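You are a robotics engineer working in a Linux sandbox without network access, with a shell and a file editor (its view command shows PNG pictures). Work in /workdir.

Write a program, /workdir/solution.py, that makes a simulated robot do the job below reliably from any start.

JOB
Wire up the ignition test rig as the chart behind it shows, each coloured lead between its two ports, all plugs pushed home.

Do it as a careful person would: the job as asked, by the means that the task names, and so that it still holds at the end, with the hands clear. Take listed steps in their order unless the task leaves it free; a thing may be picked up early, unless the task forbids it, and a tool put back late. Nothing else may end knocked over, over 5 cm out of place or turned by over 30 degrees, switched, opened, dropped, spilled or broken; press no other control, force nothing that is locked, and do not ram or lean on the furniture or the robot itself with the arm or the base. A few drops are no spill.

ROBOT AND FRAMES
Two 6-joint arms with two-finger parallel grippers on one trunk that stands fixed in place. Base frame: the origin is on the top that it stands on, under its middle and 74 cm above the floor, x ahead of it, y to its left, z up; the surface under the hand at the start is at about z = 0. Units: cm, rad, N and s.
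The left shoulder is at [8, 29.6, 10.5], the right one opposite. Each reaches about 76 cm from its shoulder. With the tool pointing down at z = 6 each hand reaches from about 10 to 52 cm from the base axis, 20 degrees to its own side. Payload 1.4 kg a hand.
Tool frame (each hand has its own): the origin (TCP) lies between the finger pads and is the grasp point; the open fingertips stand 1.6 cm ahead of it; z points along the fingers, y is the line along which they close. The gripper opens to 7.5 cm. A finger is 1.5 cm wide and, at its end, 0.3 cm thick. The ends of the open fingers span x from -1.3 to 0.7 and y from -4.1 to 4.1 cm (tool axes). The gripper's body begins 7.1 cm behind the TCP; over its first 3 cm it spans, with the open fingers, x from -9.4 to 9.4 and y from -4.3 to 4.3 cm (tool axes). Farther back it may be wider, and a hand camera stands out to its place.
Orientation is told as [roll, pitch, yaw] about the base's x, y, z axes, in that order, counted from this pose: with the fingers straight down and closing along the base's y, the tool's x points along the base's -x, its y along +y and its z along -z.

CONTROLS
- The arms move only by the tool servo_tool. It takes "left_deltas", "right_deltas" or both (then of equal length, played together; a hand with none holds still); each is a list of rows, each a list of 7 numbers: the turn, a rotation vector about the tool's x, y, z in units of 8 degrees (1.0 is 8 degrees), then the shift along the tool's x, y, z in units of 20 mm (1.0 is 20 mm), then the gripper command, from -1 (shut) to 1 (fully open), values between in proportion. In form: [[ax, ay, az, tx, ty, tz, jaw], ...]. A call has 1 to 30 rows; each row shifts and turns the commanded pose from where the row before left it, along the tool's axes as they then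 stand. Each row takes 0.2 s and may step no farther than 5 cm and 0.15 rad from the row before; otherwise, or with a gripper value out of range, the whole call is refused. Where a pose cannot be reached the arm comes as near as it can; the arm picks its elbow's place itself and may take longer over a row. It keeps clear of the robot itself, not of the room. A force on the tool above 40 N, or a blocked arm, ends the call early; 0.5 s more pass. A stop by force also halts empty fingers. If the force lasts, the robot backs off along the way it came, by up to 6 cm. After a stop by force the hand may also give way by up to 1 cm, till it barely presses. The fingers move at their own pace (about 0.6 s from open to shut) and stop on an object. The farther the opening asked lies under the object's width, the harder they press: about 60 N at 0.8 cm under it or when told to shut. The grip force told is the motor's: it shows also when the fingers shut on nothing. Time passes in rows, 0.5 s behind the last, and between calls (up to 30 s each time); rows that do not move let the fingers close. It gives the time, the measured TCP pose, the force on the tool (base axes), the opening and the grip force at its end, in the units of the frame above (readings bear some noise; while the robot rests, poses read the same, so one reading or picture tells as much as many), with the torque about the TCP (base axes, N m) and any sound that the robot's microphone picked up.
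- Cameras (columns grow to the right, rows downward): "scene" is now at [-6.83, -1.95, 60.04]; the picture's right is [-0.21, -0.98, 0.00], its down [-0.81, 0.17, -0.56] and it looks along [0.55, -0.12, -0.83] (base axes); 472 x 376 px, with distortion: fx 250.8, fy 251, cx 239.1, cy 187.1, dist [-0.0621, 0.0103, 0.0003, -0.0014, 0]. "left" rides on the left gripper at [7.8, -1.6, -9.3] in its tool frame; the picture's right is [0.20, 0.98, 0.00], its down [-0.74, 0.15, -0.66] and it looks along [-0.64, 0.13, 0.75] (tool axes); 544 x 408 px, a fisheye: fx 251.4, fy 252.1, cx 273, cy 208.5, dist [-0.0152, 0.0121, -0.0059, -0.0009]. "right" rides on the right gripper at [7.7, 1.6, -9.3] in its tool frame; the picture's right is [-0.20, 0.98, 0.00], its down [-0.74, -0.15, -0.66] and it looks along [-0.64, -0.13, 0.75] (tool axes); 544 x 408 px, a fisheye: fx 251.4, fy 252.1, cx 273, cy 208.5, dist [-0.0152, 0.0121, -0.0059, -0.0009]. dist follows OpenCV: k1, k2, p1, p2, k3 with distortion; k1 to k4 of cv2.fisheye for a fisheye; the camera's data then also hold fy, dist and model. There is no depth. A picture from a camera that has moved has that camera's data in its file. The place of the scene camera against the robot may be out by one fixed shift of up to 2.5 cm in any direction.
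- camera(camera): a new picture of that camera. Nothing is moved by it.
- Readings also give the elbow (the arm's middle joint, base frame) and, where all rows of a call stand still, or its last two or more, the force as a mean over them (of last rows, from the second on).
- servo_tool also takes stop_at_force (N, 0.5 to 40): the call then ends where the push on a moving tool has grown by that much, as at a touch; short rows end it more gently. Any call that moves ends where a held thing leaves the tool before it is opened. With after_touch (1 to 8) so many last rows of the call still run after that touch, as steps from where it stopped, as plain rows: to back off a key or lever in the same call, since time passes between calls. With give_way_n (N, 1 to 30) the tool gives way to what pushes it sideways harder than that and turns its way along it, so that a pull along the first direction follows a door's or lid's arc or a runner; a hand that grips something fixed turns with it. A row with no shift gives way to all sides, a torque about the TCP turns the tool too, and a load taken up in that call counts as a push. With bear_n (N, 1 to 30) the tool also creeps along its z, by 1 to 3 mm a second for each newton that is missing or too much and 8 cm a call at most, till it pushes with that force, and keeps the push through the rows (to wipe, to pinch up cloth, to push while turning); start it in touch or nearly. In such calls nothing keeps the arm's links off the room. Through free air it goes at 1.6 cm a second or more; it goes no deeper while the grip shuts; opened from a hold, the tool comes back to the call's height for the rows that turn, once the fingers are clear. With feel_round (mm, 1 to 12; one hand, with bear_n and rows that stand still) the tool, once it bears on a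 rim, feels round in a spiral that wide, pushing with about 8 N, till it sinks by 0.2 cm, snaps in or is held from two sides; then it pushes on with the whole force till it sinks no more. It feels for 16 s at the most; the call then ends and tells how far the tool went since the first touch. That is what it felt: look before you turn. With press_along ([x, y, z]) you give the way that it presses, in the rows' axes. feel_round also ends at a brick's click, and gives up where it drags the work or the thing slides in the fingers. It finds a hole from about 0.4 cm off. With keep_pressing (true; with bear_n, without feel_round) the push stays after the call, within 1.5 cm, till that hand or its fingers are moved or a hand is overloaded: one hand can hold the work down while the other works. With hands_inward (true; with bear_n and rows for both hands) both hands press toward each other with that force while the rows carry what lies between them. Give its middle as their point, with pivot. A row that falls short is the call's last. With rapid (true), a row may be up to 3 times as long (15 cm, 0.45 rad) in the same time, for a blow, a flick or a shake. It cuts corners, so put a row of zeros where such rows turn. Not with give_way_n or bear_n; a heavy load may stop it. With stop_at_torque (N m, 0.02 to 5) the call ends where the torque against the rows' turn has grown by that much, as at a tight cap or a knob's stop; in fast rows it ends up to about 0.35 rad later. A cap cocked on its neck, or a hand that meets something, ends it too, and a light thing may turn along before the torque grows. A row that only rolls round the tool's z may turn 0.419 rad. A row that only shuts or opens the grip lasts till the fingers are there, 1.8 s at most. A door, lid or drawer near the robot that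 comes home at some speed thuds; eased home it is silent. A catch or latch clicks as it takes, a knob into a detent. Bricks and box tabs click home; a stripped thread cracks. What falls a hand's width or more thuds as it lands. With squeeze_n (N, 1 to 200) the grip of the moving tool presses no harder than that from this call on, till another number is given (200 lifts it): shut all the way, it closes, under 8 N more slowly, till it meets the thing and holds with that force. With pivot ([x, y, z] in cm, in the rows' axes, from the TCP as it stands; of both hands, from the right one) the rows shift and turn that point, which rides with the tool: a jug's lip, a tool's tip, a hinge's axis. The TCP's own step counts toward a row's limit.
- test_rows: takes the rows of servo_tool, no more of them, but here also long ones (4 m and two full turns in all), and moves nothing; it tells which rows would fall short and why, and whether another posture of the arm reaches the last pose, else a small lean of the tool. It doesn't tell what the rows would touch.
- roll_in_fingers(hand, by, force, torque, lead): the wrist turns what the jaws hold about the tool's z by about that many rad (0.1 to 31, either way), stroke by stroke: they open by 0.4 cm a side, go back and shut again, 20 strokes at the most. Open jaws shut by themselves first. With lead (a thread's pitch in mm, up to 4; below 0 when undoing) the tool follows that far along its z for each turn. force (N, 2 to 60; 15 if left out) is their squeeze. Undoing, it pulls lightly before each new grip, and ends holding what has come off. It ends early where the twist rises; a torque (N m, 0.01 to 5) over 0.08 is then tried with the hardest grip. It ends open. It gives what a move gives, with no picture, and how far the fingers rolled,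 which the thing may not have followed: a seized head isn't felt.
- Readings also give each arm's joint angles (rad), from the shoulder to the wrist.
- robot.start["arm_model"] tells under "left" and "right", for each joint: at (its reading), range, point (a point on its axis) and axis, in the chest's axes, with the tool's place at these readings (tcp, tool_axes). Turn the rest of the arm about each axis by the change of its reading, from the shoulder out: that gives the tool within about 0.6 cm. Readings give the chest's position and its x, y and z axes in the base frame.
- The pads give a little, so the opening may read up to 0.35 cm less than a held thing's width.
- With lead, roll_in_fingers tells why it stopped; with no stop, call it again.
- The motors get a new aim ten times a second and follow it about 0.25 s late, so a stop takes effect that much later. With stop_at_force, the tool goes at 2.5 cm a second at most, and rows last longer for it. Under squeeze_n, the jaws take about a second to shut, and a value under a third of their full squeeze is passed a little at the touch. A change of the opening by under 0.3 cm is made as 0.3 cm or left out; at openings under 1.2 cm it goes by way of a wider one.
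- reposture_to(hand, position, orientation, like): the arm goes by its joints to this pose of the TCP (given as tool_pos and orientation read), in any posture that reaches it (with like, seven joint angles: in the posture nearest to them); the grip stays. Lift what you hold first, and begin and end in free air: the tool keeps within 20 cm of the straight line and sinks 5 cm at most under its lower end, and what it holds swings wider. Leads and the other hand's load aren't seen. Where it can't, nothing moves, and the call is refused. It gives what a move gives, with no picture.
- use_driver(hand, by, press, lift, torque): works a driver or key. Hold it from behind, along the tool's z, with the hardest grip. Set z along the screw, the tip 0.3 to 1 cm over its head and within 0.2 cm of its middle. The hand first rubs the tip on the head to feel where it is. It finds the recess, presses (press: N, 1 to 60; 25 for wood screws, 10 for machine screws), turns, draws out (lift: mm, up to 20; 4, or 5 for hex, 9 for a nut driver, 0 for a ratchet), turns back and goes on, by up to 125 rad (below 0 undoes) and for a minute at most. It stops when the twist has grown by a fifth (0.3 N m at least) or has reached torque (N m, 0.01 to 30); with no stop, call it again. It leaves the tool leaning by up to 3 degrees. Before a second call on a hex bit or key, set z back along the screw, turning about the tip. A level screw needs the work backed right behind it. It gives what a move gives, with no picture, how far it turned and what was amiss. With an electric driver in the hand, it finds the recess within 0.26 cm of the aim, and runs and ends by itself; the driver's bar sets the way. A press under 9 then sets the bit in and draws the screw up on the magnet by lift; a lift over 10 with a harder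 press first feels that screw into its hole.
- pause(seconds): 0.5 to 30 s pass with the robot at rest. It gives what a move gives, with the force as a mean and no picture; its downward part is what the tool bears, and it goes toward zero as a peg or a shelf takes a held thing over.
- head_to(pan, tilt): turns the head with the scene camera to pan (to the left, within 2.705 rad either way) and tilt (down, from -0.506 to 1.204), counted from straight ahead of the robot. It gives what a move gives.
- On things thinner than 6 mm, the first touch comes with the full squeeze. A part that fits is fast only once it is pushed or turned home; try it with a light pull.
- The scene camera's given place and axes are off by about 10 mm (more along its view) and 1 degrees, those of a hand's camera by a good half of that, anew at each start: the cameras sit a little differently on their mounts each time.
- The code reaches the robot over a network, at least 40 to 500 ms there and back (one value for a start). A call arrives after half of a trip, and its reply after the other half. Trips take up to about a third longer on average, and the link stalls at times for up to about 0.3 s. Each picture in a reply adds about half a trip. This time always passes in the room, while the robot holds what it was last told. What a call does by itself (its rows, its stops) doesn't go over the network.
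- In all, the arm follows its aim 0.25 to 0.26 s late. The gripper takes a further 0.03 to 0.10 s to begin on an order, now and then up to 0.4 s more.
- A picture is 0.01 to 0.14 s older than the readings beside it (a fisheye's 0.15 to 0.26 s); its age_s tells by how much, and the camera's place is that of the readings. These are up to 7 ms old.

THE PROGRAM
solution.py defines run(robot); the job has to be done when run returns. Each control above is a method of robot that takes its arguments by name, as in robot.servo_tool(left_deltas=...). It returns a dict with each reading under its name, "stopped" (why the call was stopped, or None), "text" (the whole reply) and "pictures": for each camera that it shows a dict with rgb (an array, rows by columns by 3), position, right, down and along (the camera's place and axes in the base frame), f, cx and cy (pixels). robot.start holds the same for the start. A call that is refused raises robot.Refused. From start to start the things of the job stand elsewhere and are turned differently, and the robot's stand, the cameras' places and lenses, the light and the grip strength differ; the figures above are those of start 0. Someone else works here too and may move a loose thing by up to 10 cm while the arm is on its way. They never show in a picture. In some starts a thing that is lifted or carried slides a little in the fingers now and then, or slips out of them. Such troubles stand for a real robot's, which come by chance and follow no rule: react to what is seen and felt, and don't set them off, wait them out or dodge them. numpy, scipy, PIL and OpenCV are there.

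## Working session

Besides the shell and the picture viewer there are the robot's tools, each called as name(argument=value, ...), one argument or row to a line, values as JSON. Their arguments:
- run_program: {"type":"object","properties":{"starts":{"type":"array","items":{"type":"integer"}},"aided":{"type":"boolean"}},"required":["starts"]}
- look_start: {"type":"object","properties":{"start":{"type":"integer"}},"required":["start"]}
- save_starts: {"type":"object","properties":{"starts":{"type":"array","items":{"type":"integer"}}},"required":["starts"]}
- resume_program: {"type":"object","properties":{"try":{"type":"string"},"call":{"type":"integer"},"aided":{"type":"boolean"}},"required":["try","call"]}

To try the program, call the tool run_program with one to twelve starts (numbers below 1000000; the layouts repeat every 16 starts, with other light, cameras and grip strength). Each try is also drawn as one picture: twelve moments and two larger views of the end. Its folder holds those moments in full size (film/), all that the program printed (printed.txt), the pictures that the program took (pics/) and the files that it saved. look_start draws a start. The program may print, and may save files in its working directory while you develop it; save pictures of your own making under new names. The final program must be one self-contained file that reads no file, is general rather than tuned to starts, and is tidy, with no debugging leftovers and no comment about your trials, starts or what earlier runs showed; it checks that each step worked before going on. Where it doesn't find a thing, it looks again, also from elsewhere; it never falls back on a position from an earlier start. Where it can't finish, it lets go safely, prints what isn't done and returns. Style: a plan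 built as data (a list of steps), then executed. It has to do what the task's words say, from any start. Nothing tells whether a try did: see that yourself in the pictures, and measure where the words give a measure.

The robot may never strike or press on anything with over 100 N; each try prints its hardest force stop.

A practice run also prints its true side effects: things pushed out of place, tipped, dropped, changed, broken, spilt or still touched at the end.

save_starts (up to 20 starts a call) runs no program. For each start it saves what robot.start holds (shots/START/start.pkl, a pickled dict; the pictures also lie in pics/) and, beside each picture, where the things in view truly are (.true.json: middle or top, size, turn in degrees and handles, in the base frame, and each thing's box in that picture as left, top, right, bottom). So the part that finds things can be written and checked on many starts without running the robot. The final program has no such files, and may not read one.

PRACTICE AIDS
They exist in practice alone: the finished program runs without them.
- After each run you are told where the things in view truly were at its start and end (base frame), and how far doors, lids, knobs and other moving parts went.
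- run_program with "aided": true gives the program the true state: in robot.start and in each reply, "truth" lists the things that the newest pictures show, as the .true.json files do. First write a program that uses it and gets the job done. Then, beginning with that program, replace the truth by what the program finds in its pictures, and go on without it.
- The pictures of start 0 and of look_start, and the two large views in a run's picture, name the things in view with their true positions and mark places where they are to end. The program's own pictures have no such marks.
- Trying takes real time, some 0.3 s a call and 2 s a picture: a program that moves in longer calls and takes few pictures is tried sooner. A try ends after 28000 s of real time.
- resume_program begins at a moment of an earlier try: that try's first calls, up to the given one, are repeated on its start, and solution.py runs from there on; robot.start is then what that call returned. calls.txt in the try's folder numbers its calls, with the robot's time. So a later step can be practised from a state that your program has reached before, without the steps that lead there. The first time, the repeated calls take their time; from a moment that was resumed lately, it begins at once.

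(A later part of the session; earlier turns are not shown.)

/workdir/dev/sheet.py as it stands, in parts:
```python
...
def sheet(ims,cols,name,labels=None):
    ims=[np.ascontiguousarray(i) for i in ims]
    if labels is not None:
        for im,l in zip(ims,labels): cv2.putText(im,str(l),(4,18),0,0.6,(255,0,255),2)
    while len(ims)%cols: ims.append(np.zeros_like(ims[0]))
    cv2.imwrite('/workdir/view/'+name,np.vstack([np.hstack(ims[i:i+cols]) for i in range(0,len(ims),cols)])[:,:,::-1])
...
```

```bash
cd /workdir/dev; cat sheet.py; cat > y1.py <<'E'
import sys,numpy as np,cv2
from PIL import Image
from sheet import sheet
run=sys.argv[1]; ids=[int(x) for x in sys.argv[2].split(',')]
ims=[np.array(Image.open(f'/workdir/runs/{run}/pics/{i:03d}_right.png').convert('RGB'))[::-1,::-1].copy() for i in ids]
sheet(ims,min(3,len(ims)),'s.png',ids)
E
python y1.py 026_start1013 529,532,544,559,569,572,576,585,595; grep -n "" ../runs/026_start1013/calls.txt | sed -n 520,700p | cut -c1-110 | head -60
```

```text
import sys,pickle,numpy as np,cv2
def pics(run,cam='right'):
    L=pickle.load(open(f'/workdir/runs/{run}/log.pkl','rb')); out=[]; last=L[0][2]
    for i,(n,kw,rep) in enumerate(L):
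        if 'right_tool_pos' in rep: last=rep
        if cam in (rep.get('pictures') or {}): out.append((i,rep['pictures'][cam],last,rep.get('truth')))
    return out
def sheet(ims,cols,name,labels=None):
    ims=[np.ascontiguousarray(i) for i in ims]
    if labels is not None:
        for im,l in zip(ims,labels): cv2.putText(im,str(l),(4,18),0,0.6,(255,0,255),2)
    while len(ims)%cols: ims.append(np.zeros_like(ims[0]))
    cv2.imwrite('/workdir/view/'+name,np.vstack([np.hstack(ims[i:i+cols]) for i in range(0,len(ims),cols)])[:,:,::-1])
if __name__=='__main__':
    P=pics(sys.argv[1],sys.argv[5] if len(sys.argv)>5 else 'right')[int(sys.argv[2]):int(sys.argv[3])]
    sheet([p['rgb'][::-1,::-1] if p['model']=='fisheye' else p['rgb'] for _,p,_,_ in P],int(sys.argv[4]),'s.png',[p[0] for p in P])
520:520 745.8 s camera
521:521 748.2 s servo_tool
522:522 748.6 s test_rows
523:523 751.2 s servo_tool
524:524 751.4 s camera
525:525 753.3 s servo_tool
526:526 755.8 s servo_tool
527:527 757.2 s servo_tool
528:528 759.2 s servo_tool
529:529 759.5 s test_rows
530:530 760.8 s servo_tool
531:531 761.2 s test_rows
532:532 764.0 s servo_tool
533:533 764.2 s camera
534:534 764.8 s test_rows
535:535 765.2 s test_rows
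536:536 765.6 s test_rows
537:537 766.0 s test_rows
538:538 766.3 s test_rows
539:539 766.7 s test_rows
540:540 767.1 s test_rows
541:541 767.5 s test_rows
542:542 773.5 s servo_tool
543:543 773.7 s camera
544:544 775.6 s servo_tool
545:545 777.0 s servo_tool
546:546 778.4 s servo_tool
547:547 778.6 s camera
548:548 780.4 s servo_tool
549:549 781.7 s servo_tool
550:550 782.0 s camera
551:551 783.6 s servo_tool
552:552 785.1 s servo_tool
553:553 786.4 s servo_tool
554:554 790.8 s servo_tool
555:555 795.3 s servo_tool
556:556 795.5 s camera
557:557 797.5 s servo_tool
558:558 798.8 s servo_tool
559:559 800.3 s servo_tool
560:560 801.6 s servo_tool
561:561 801.9 s camera
562:562 803.6 s servo_tool
563:563 803.9 s camera
564:564 805.6 s servo_tool
565:565 807.0 s servo_tool
566:566 808.3 s servo_tool
567:567 812.7 s servo_tool
568:568 817.1 s servo_tool
569:569 817.4 s camera
570:570 819.3 s servo_tool
571:571 820.7 s servo_tool
572:572 822.1 s servo_tool
573:573 822.4 s camera
574:574 824.0 s servo_tool
575:575 824.3 s camera
576:576 826.0 s servo_tool
577:577 827.4 s servo_tool
578:578 828.8 s servo_tool
579:579 830.2 s servo_tool
```

View /workdir/view/s.png

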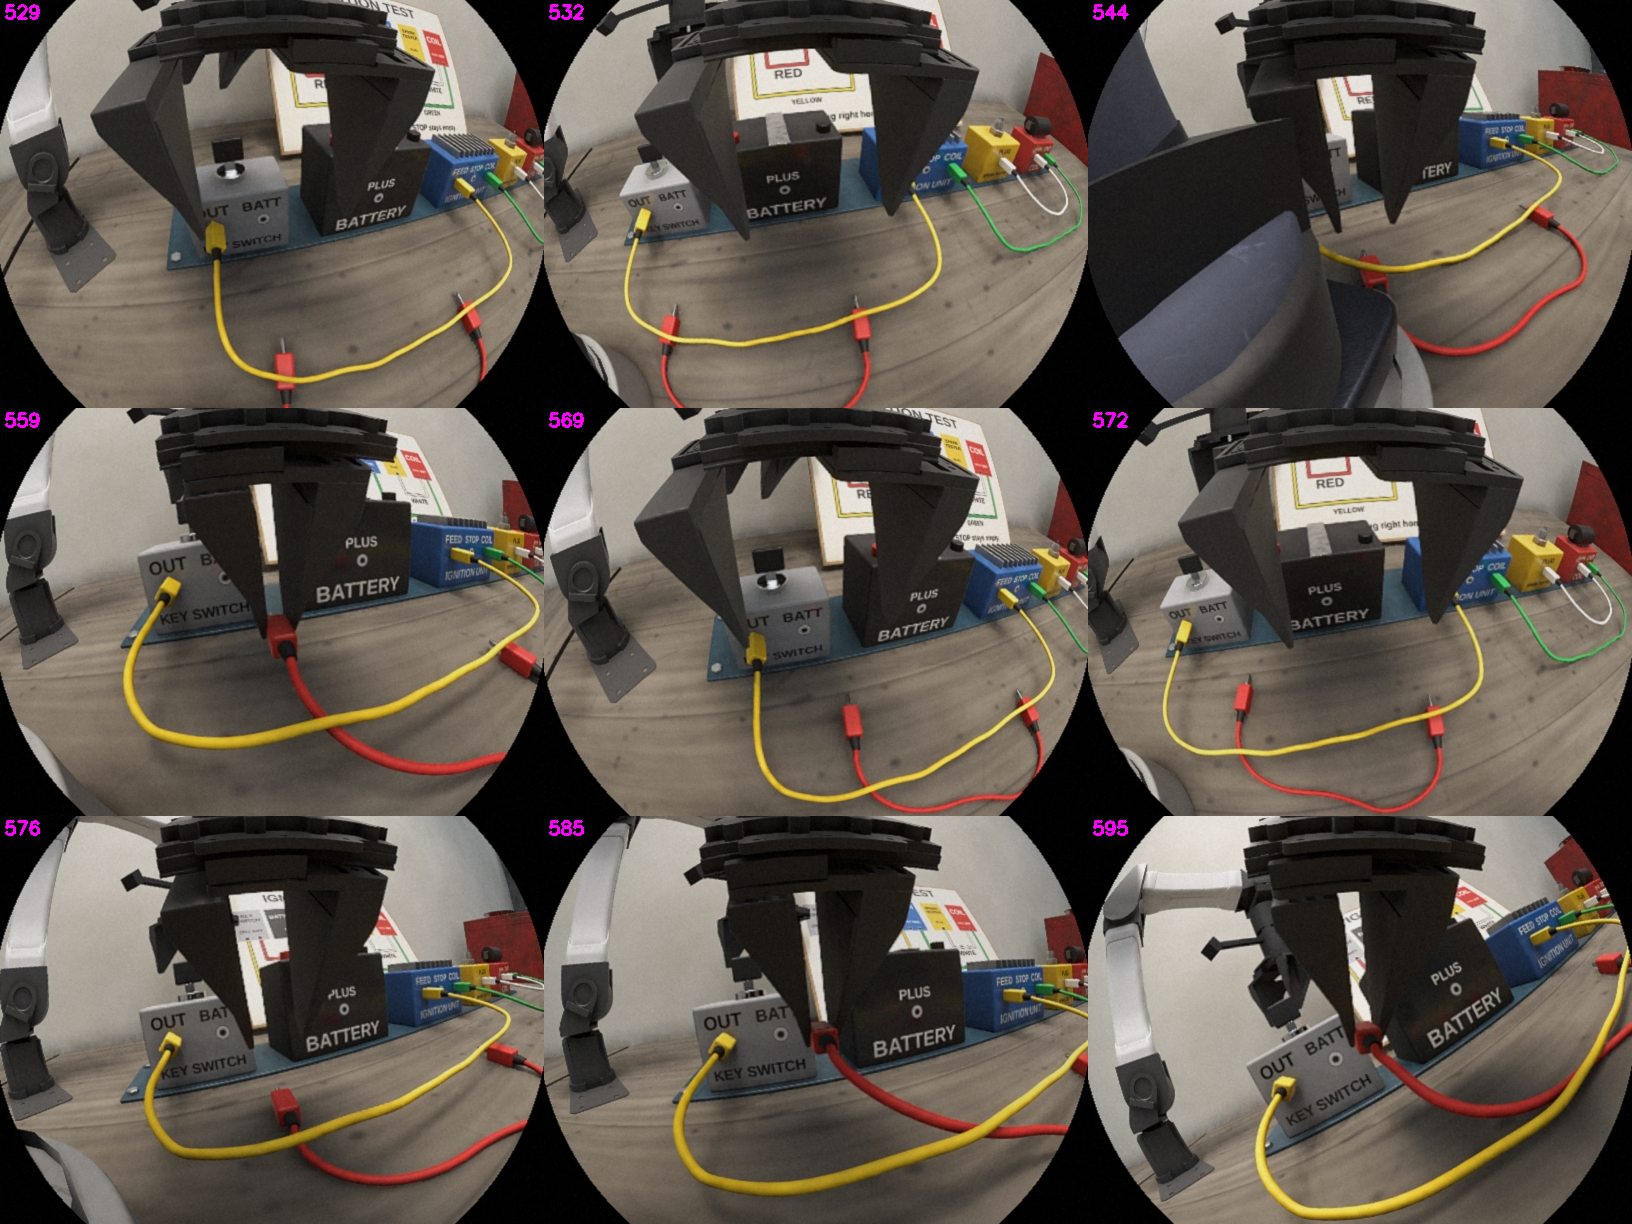

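```bash
cd /workdir/dev; python y1.py 026_start1013 600,603,609,614,616,623,627,629,638,645,647,655
```

```text
(no output)
```

View /workdir/view/s.png

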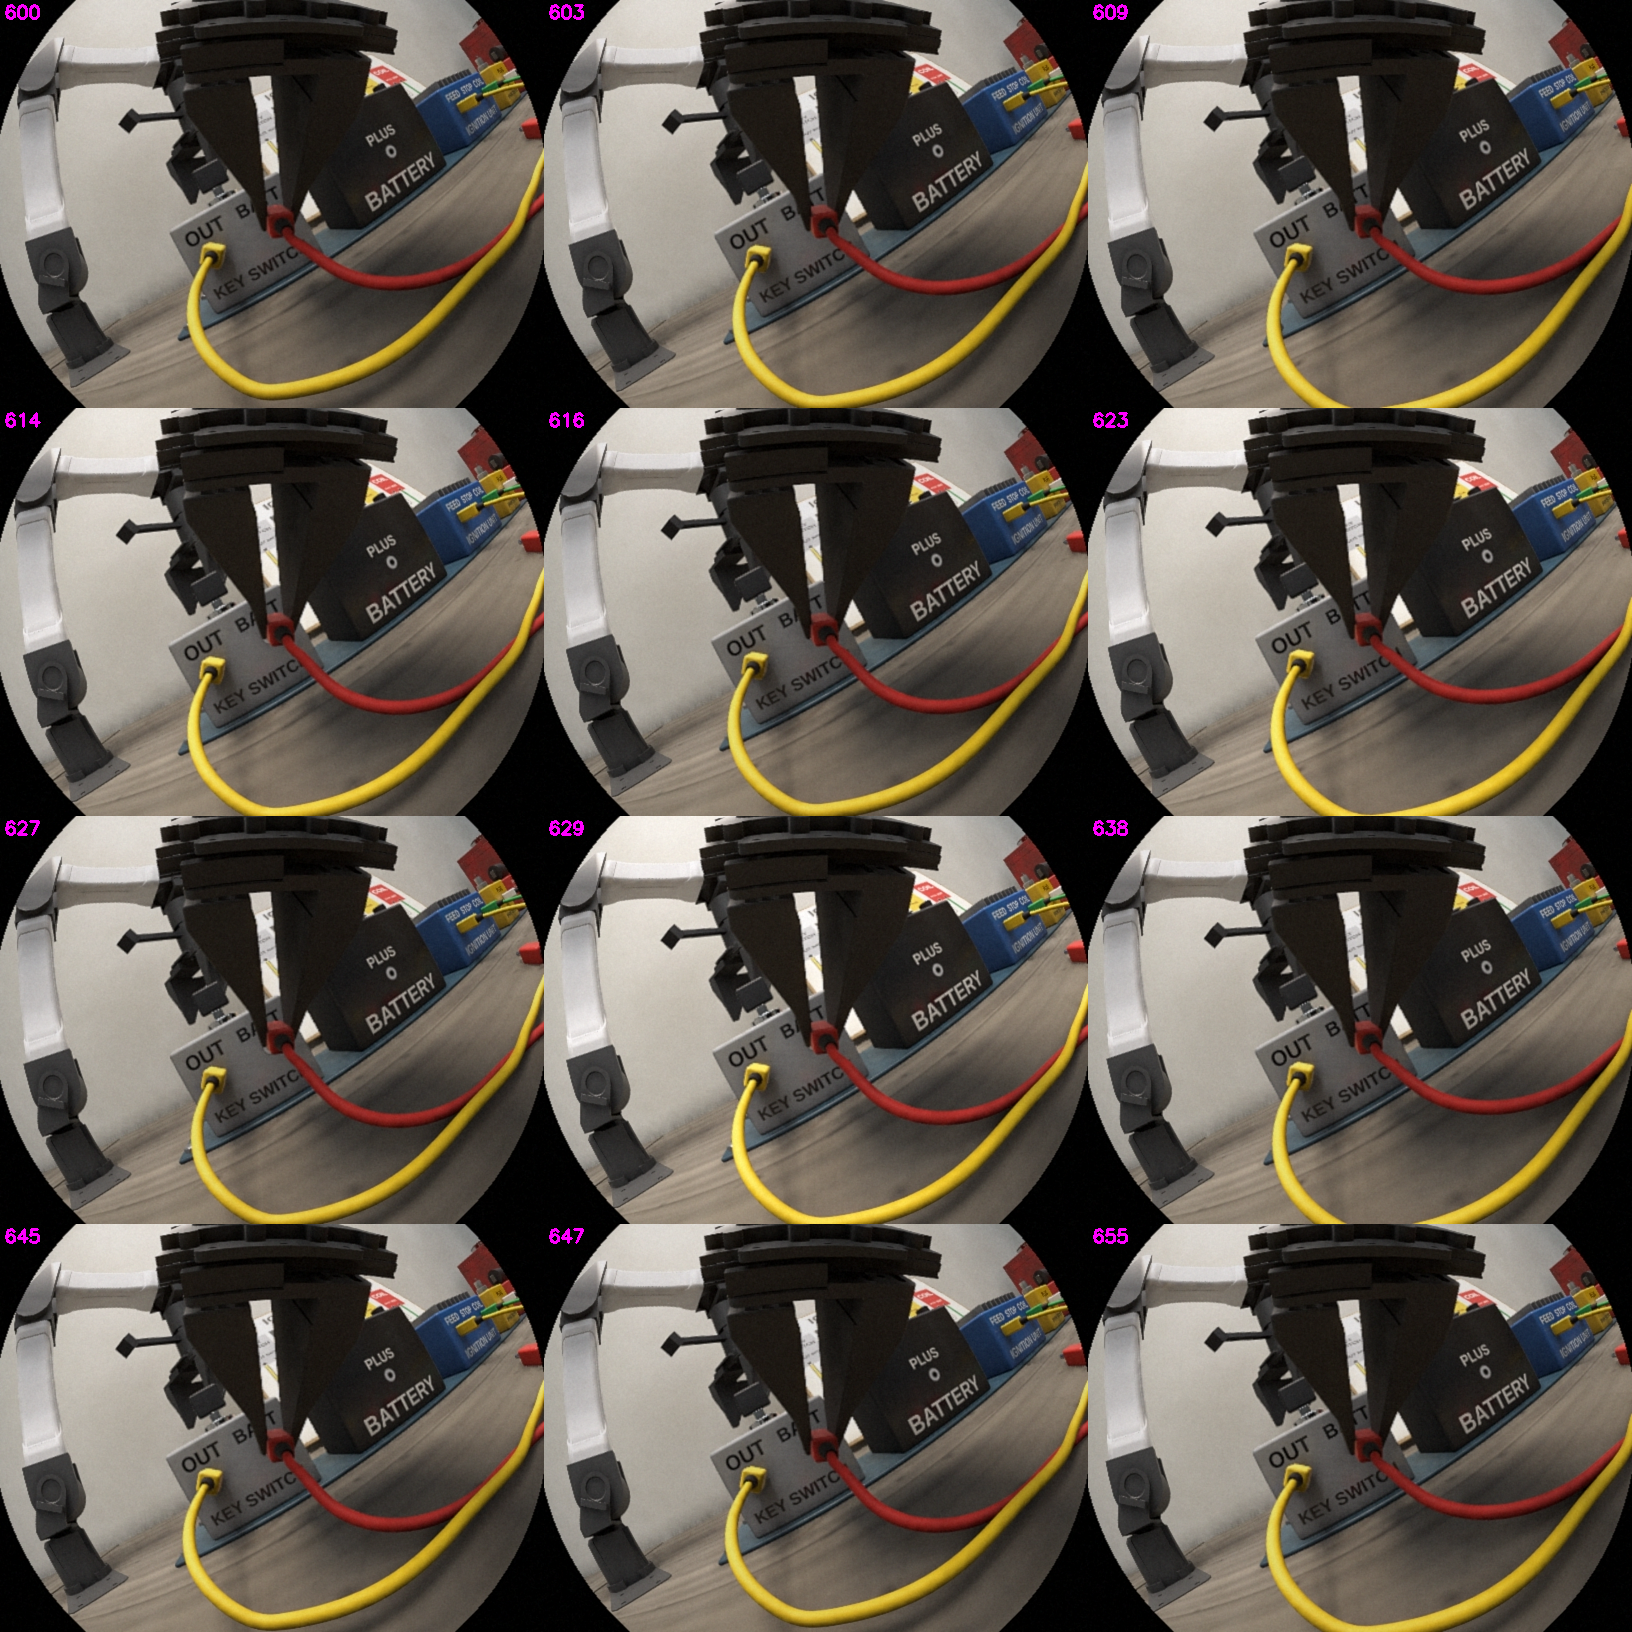

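```bash
cd /workdir/dev; python y1.py 026_start1013 717,724,733,749,758,763,769,773,780,789,795,798; cp ../view/s.png ../view/s1.png;  python y1.py 026_start1013 810,817,824,826,836,839,849,860,863,867,871,880
```

```text
(no output)
```

View /workdir/view/s1.png

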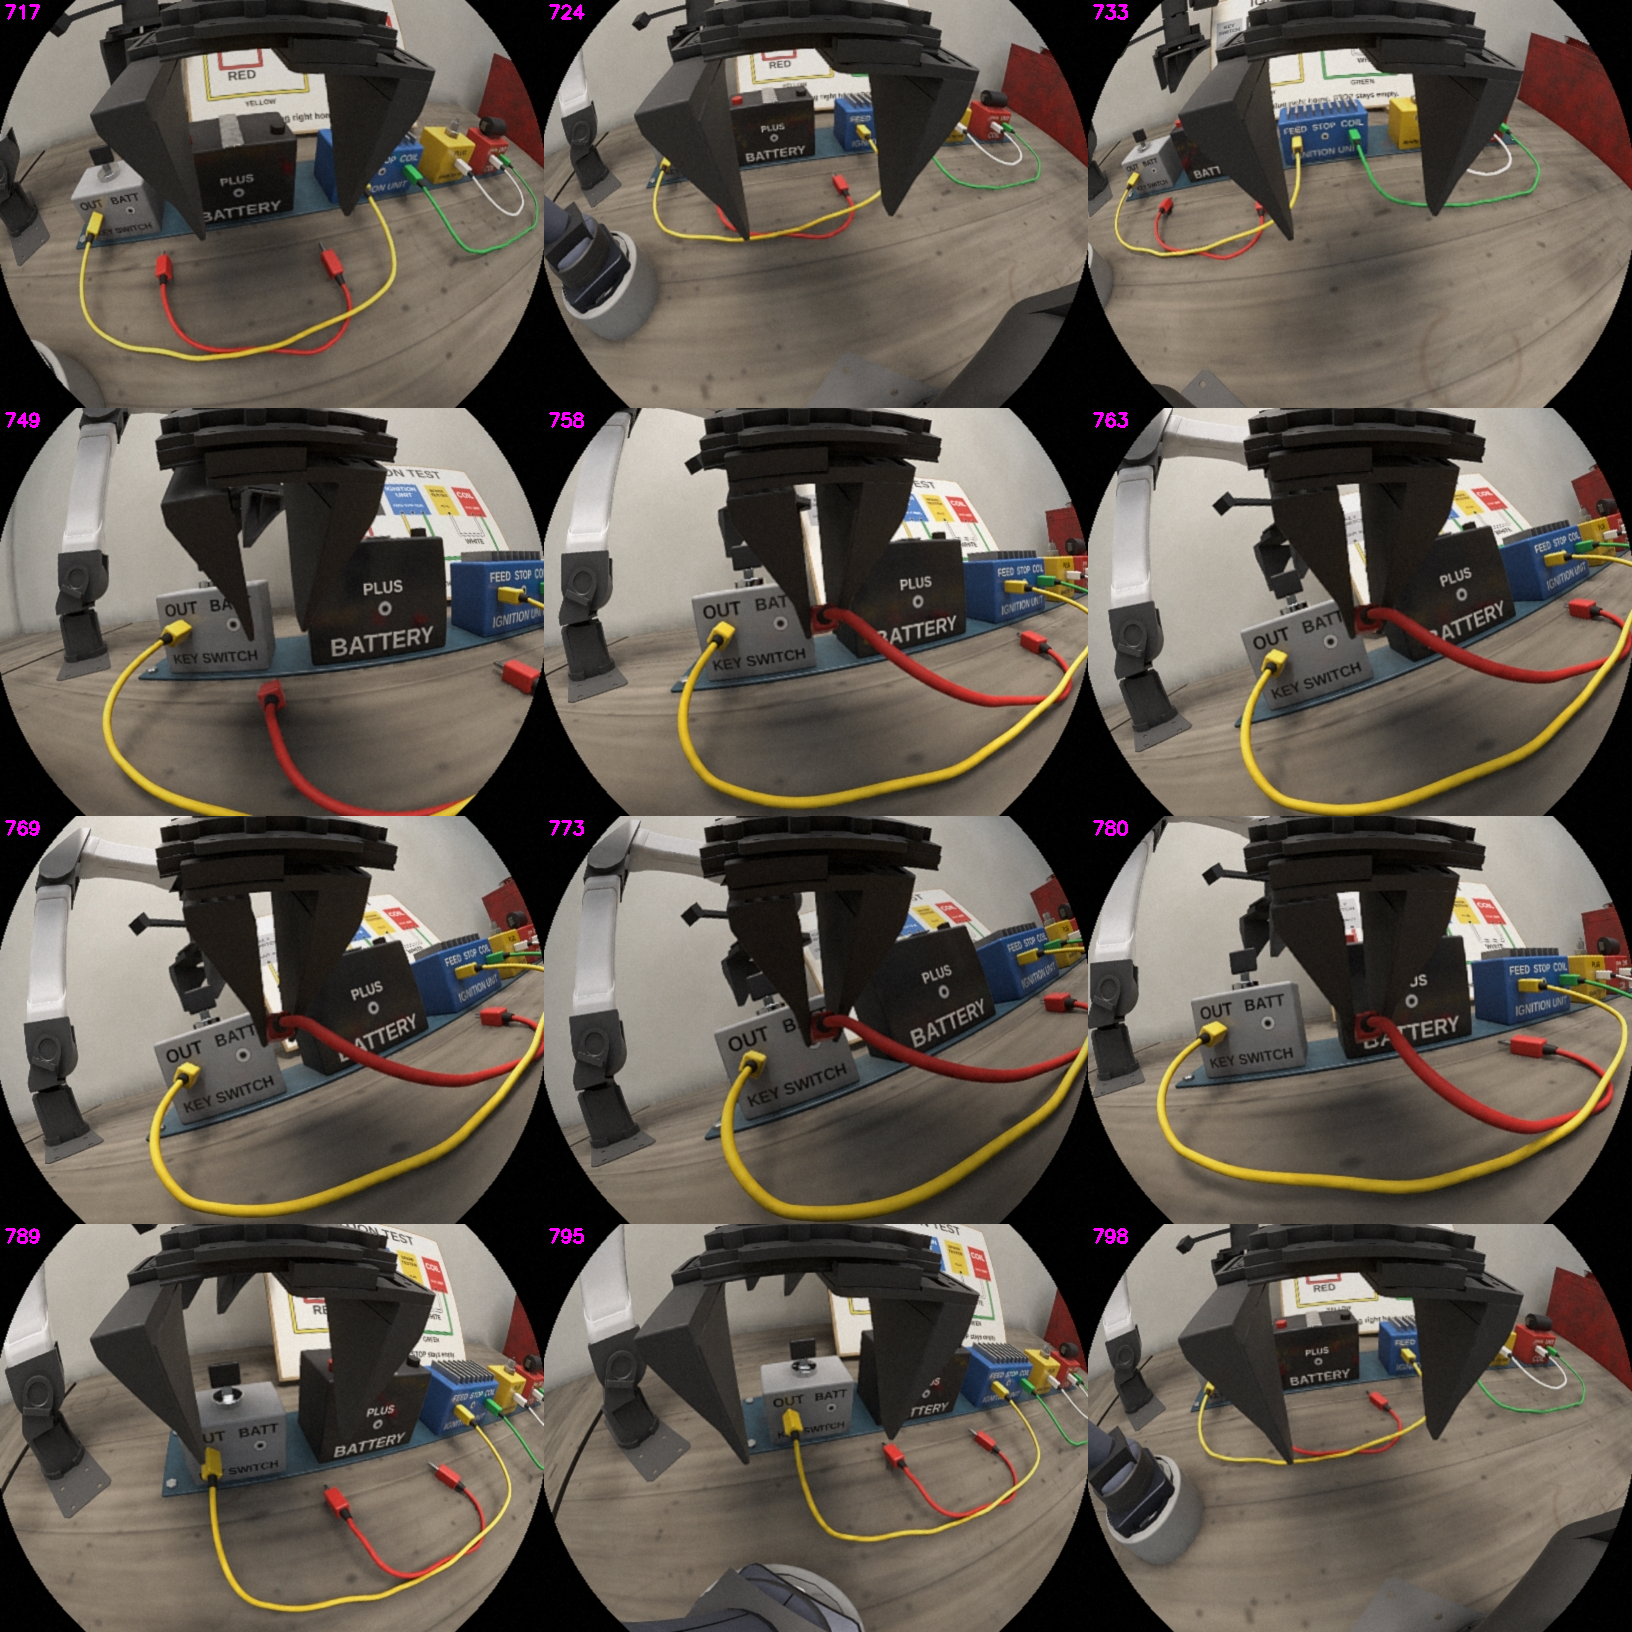

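View /workdir/view/s.png

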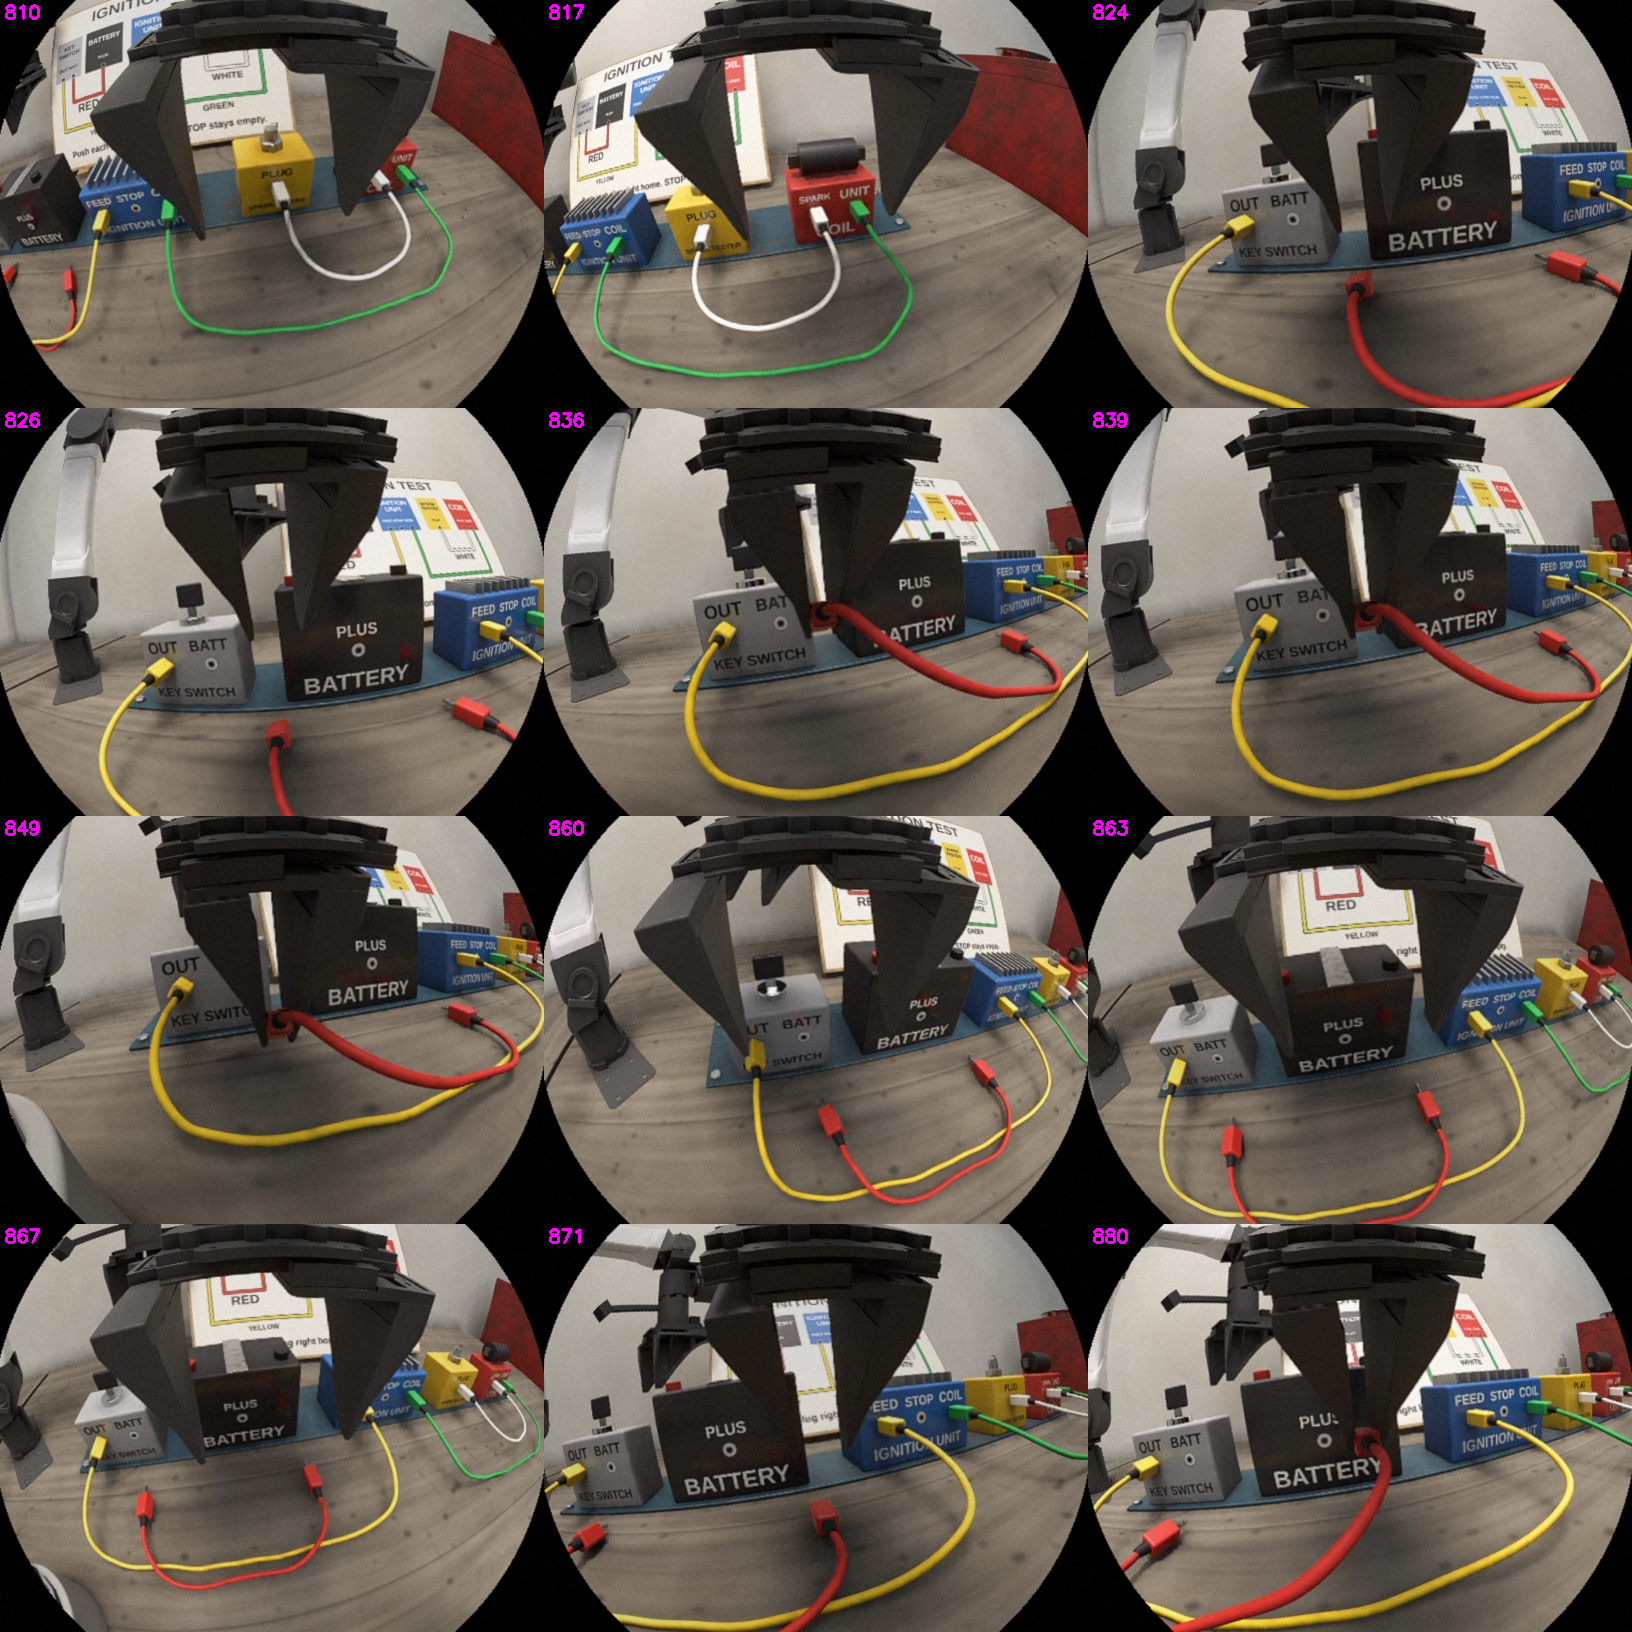

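```bash
cd /workdir/dev; python y1.py 026_start1013 924,934,945,952,959,968,974,981,990,998,1008,1011
```

```text
(no output)
```

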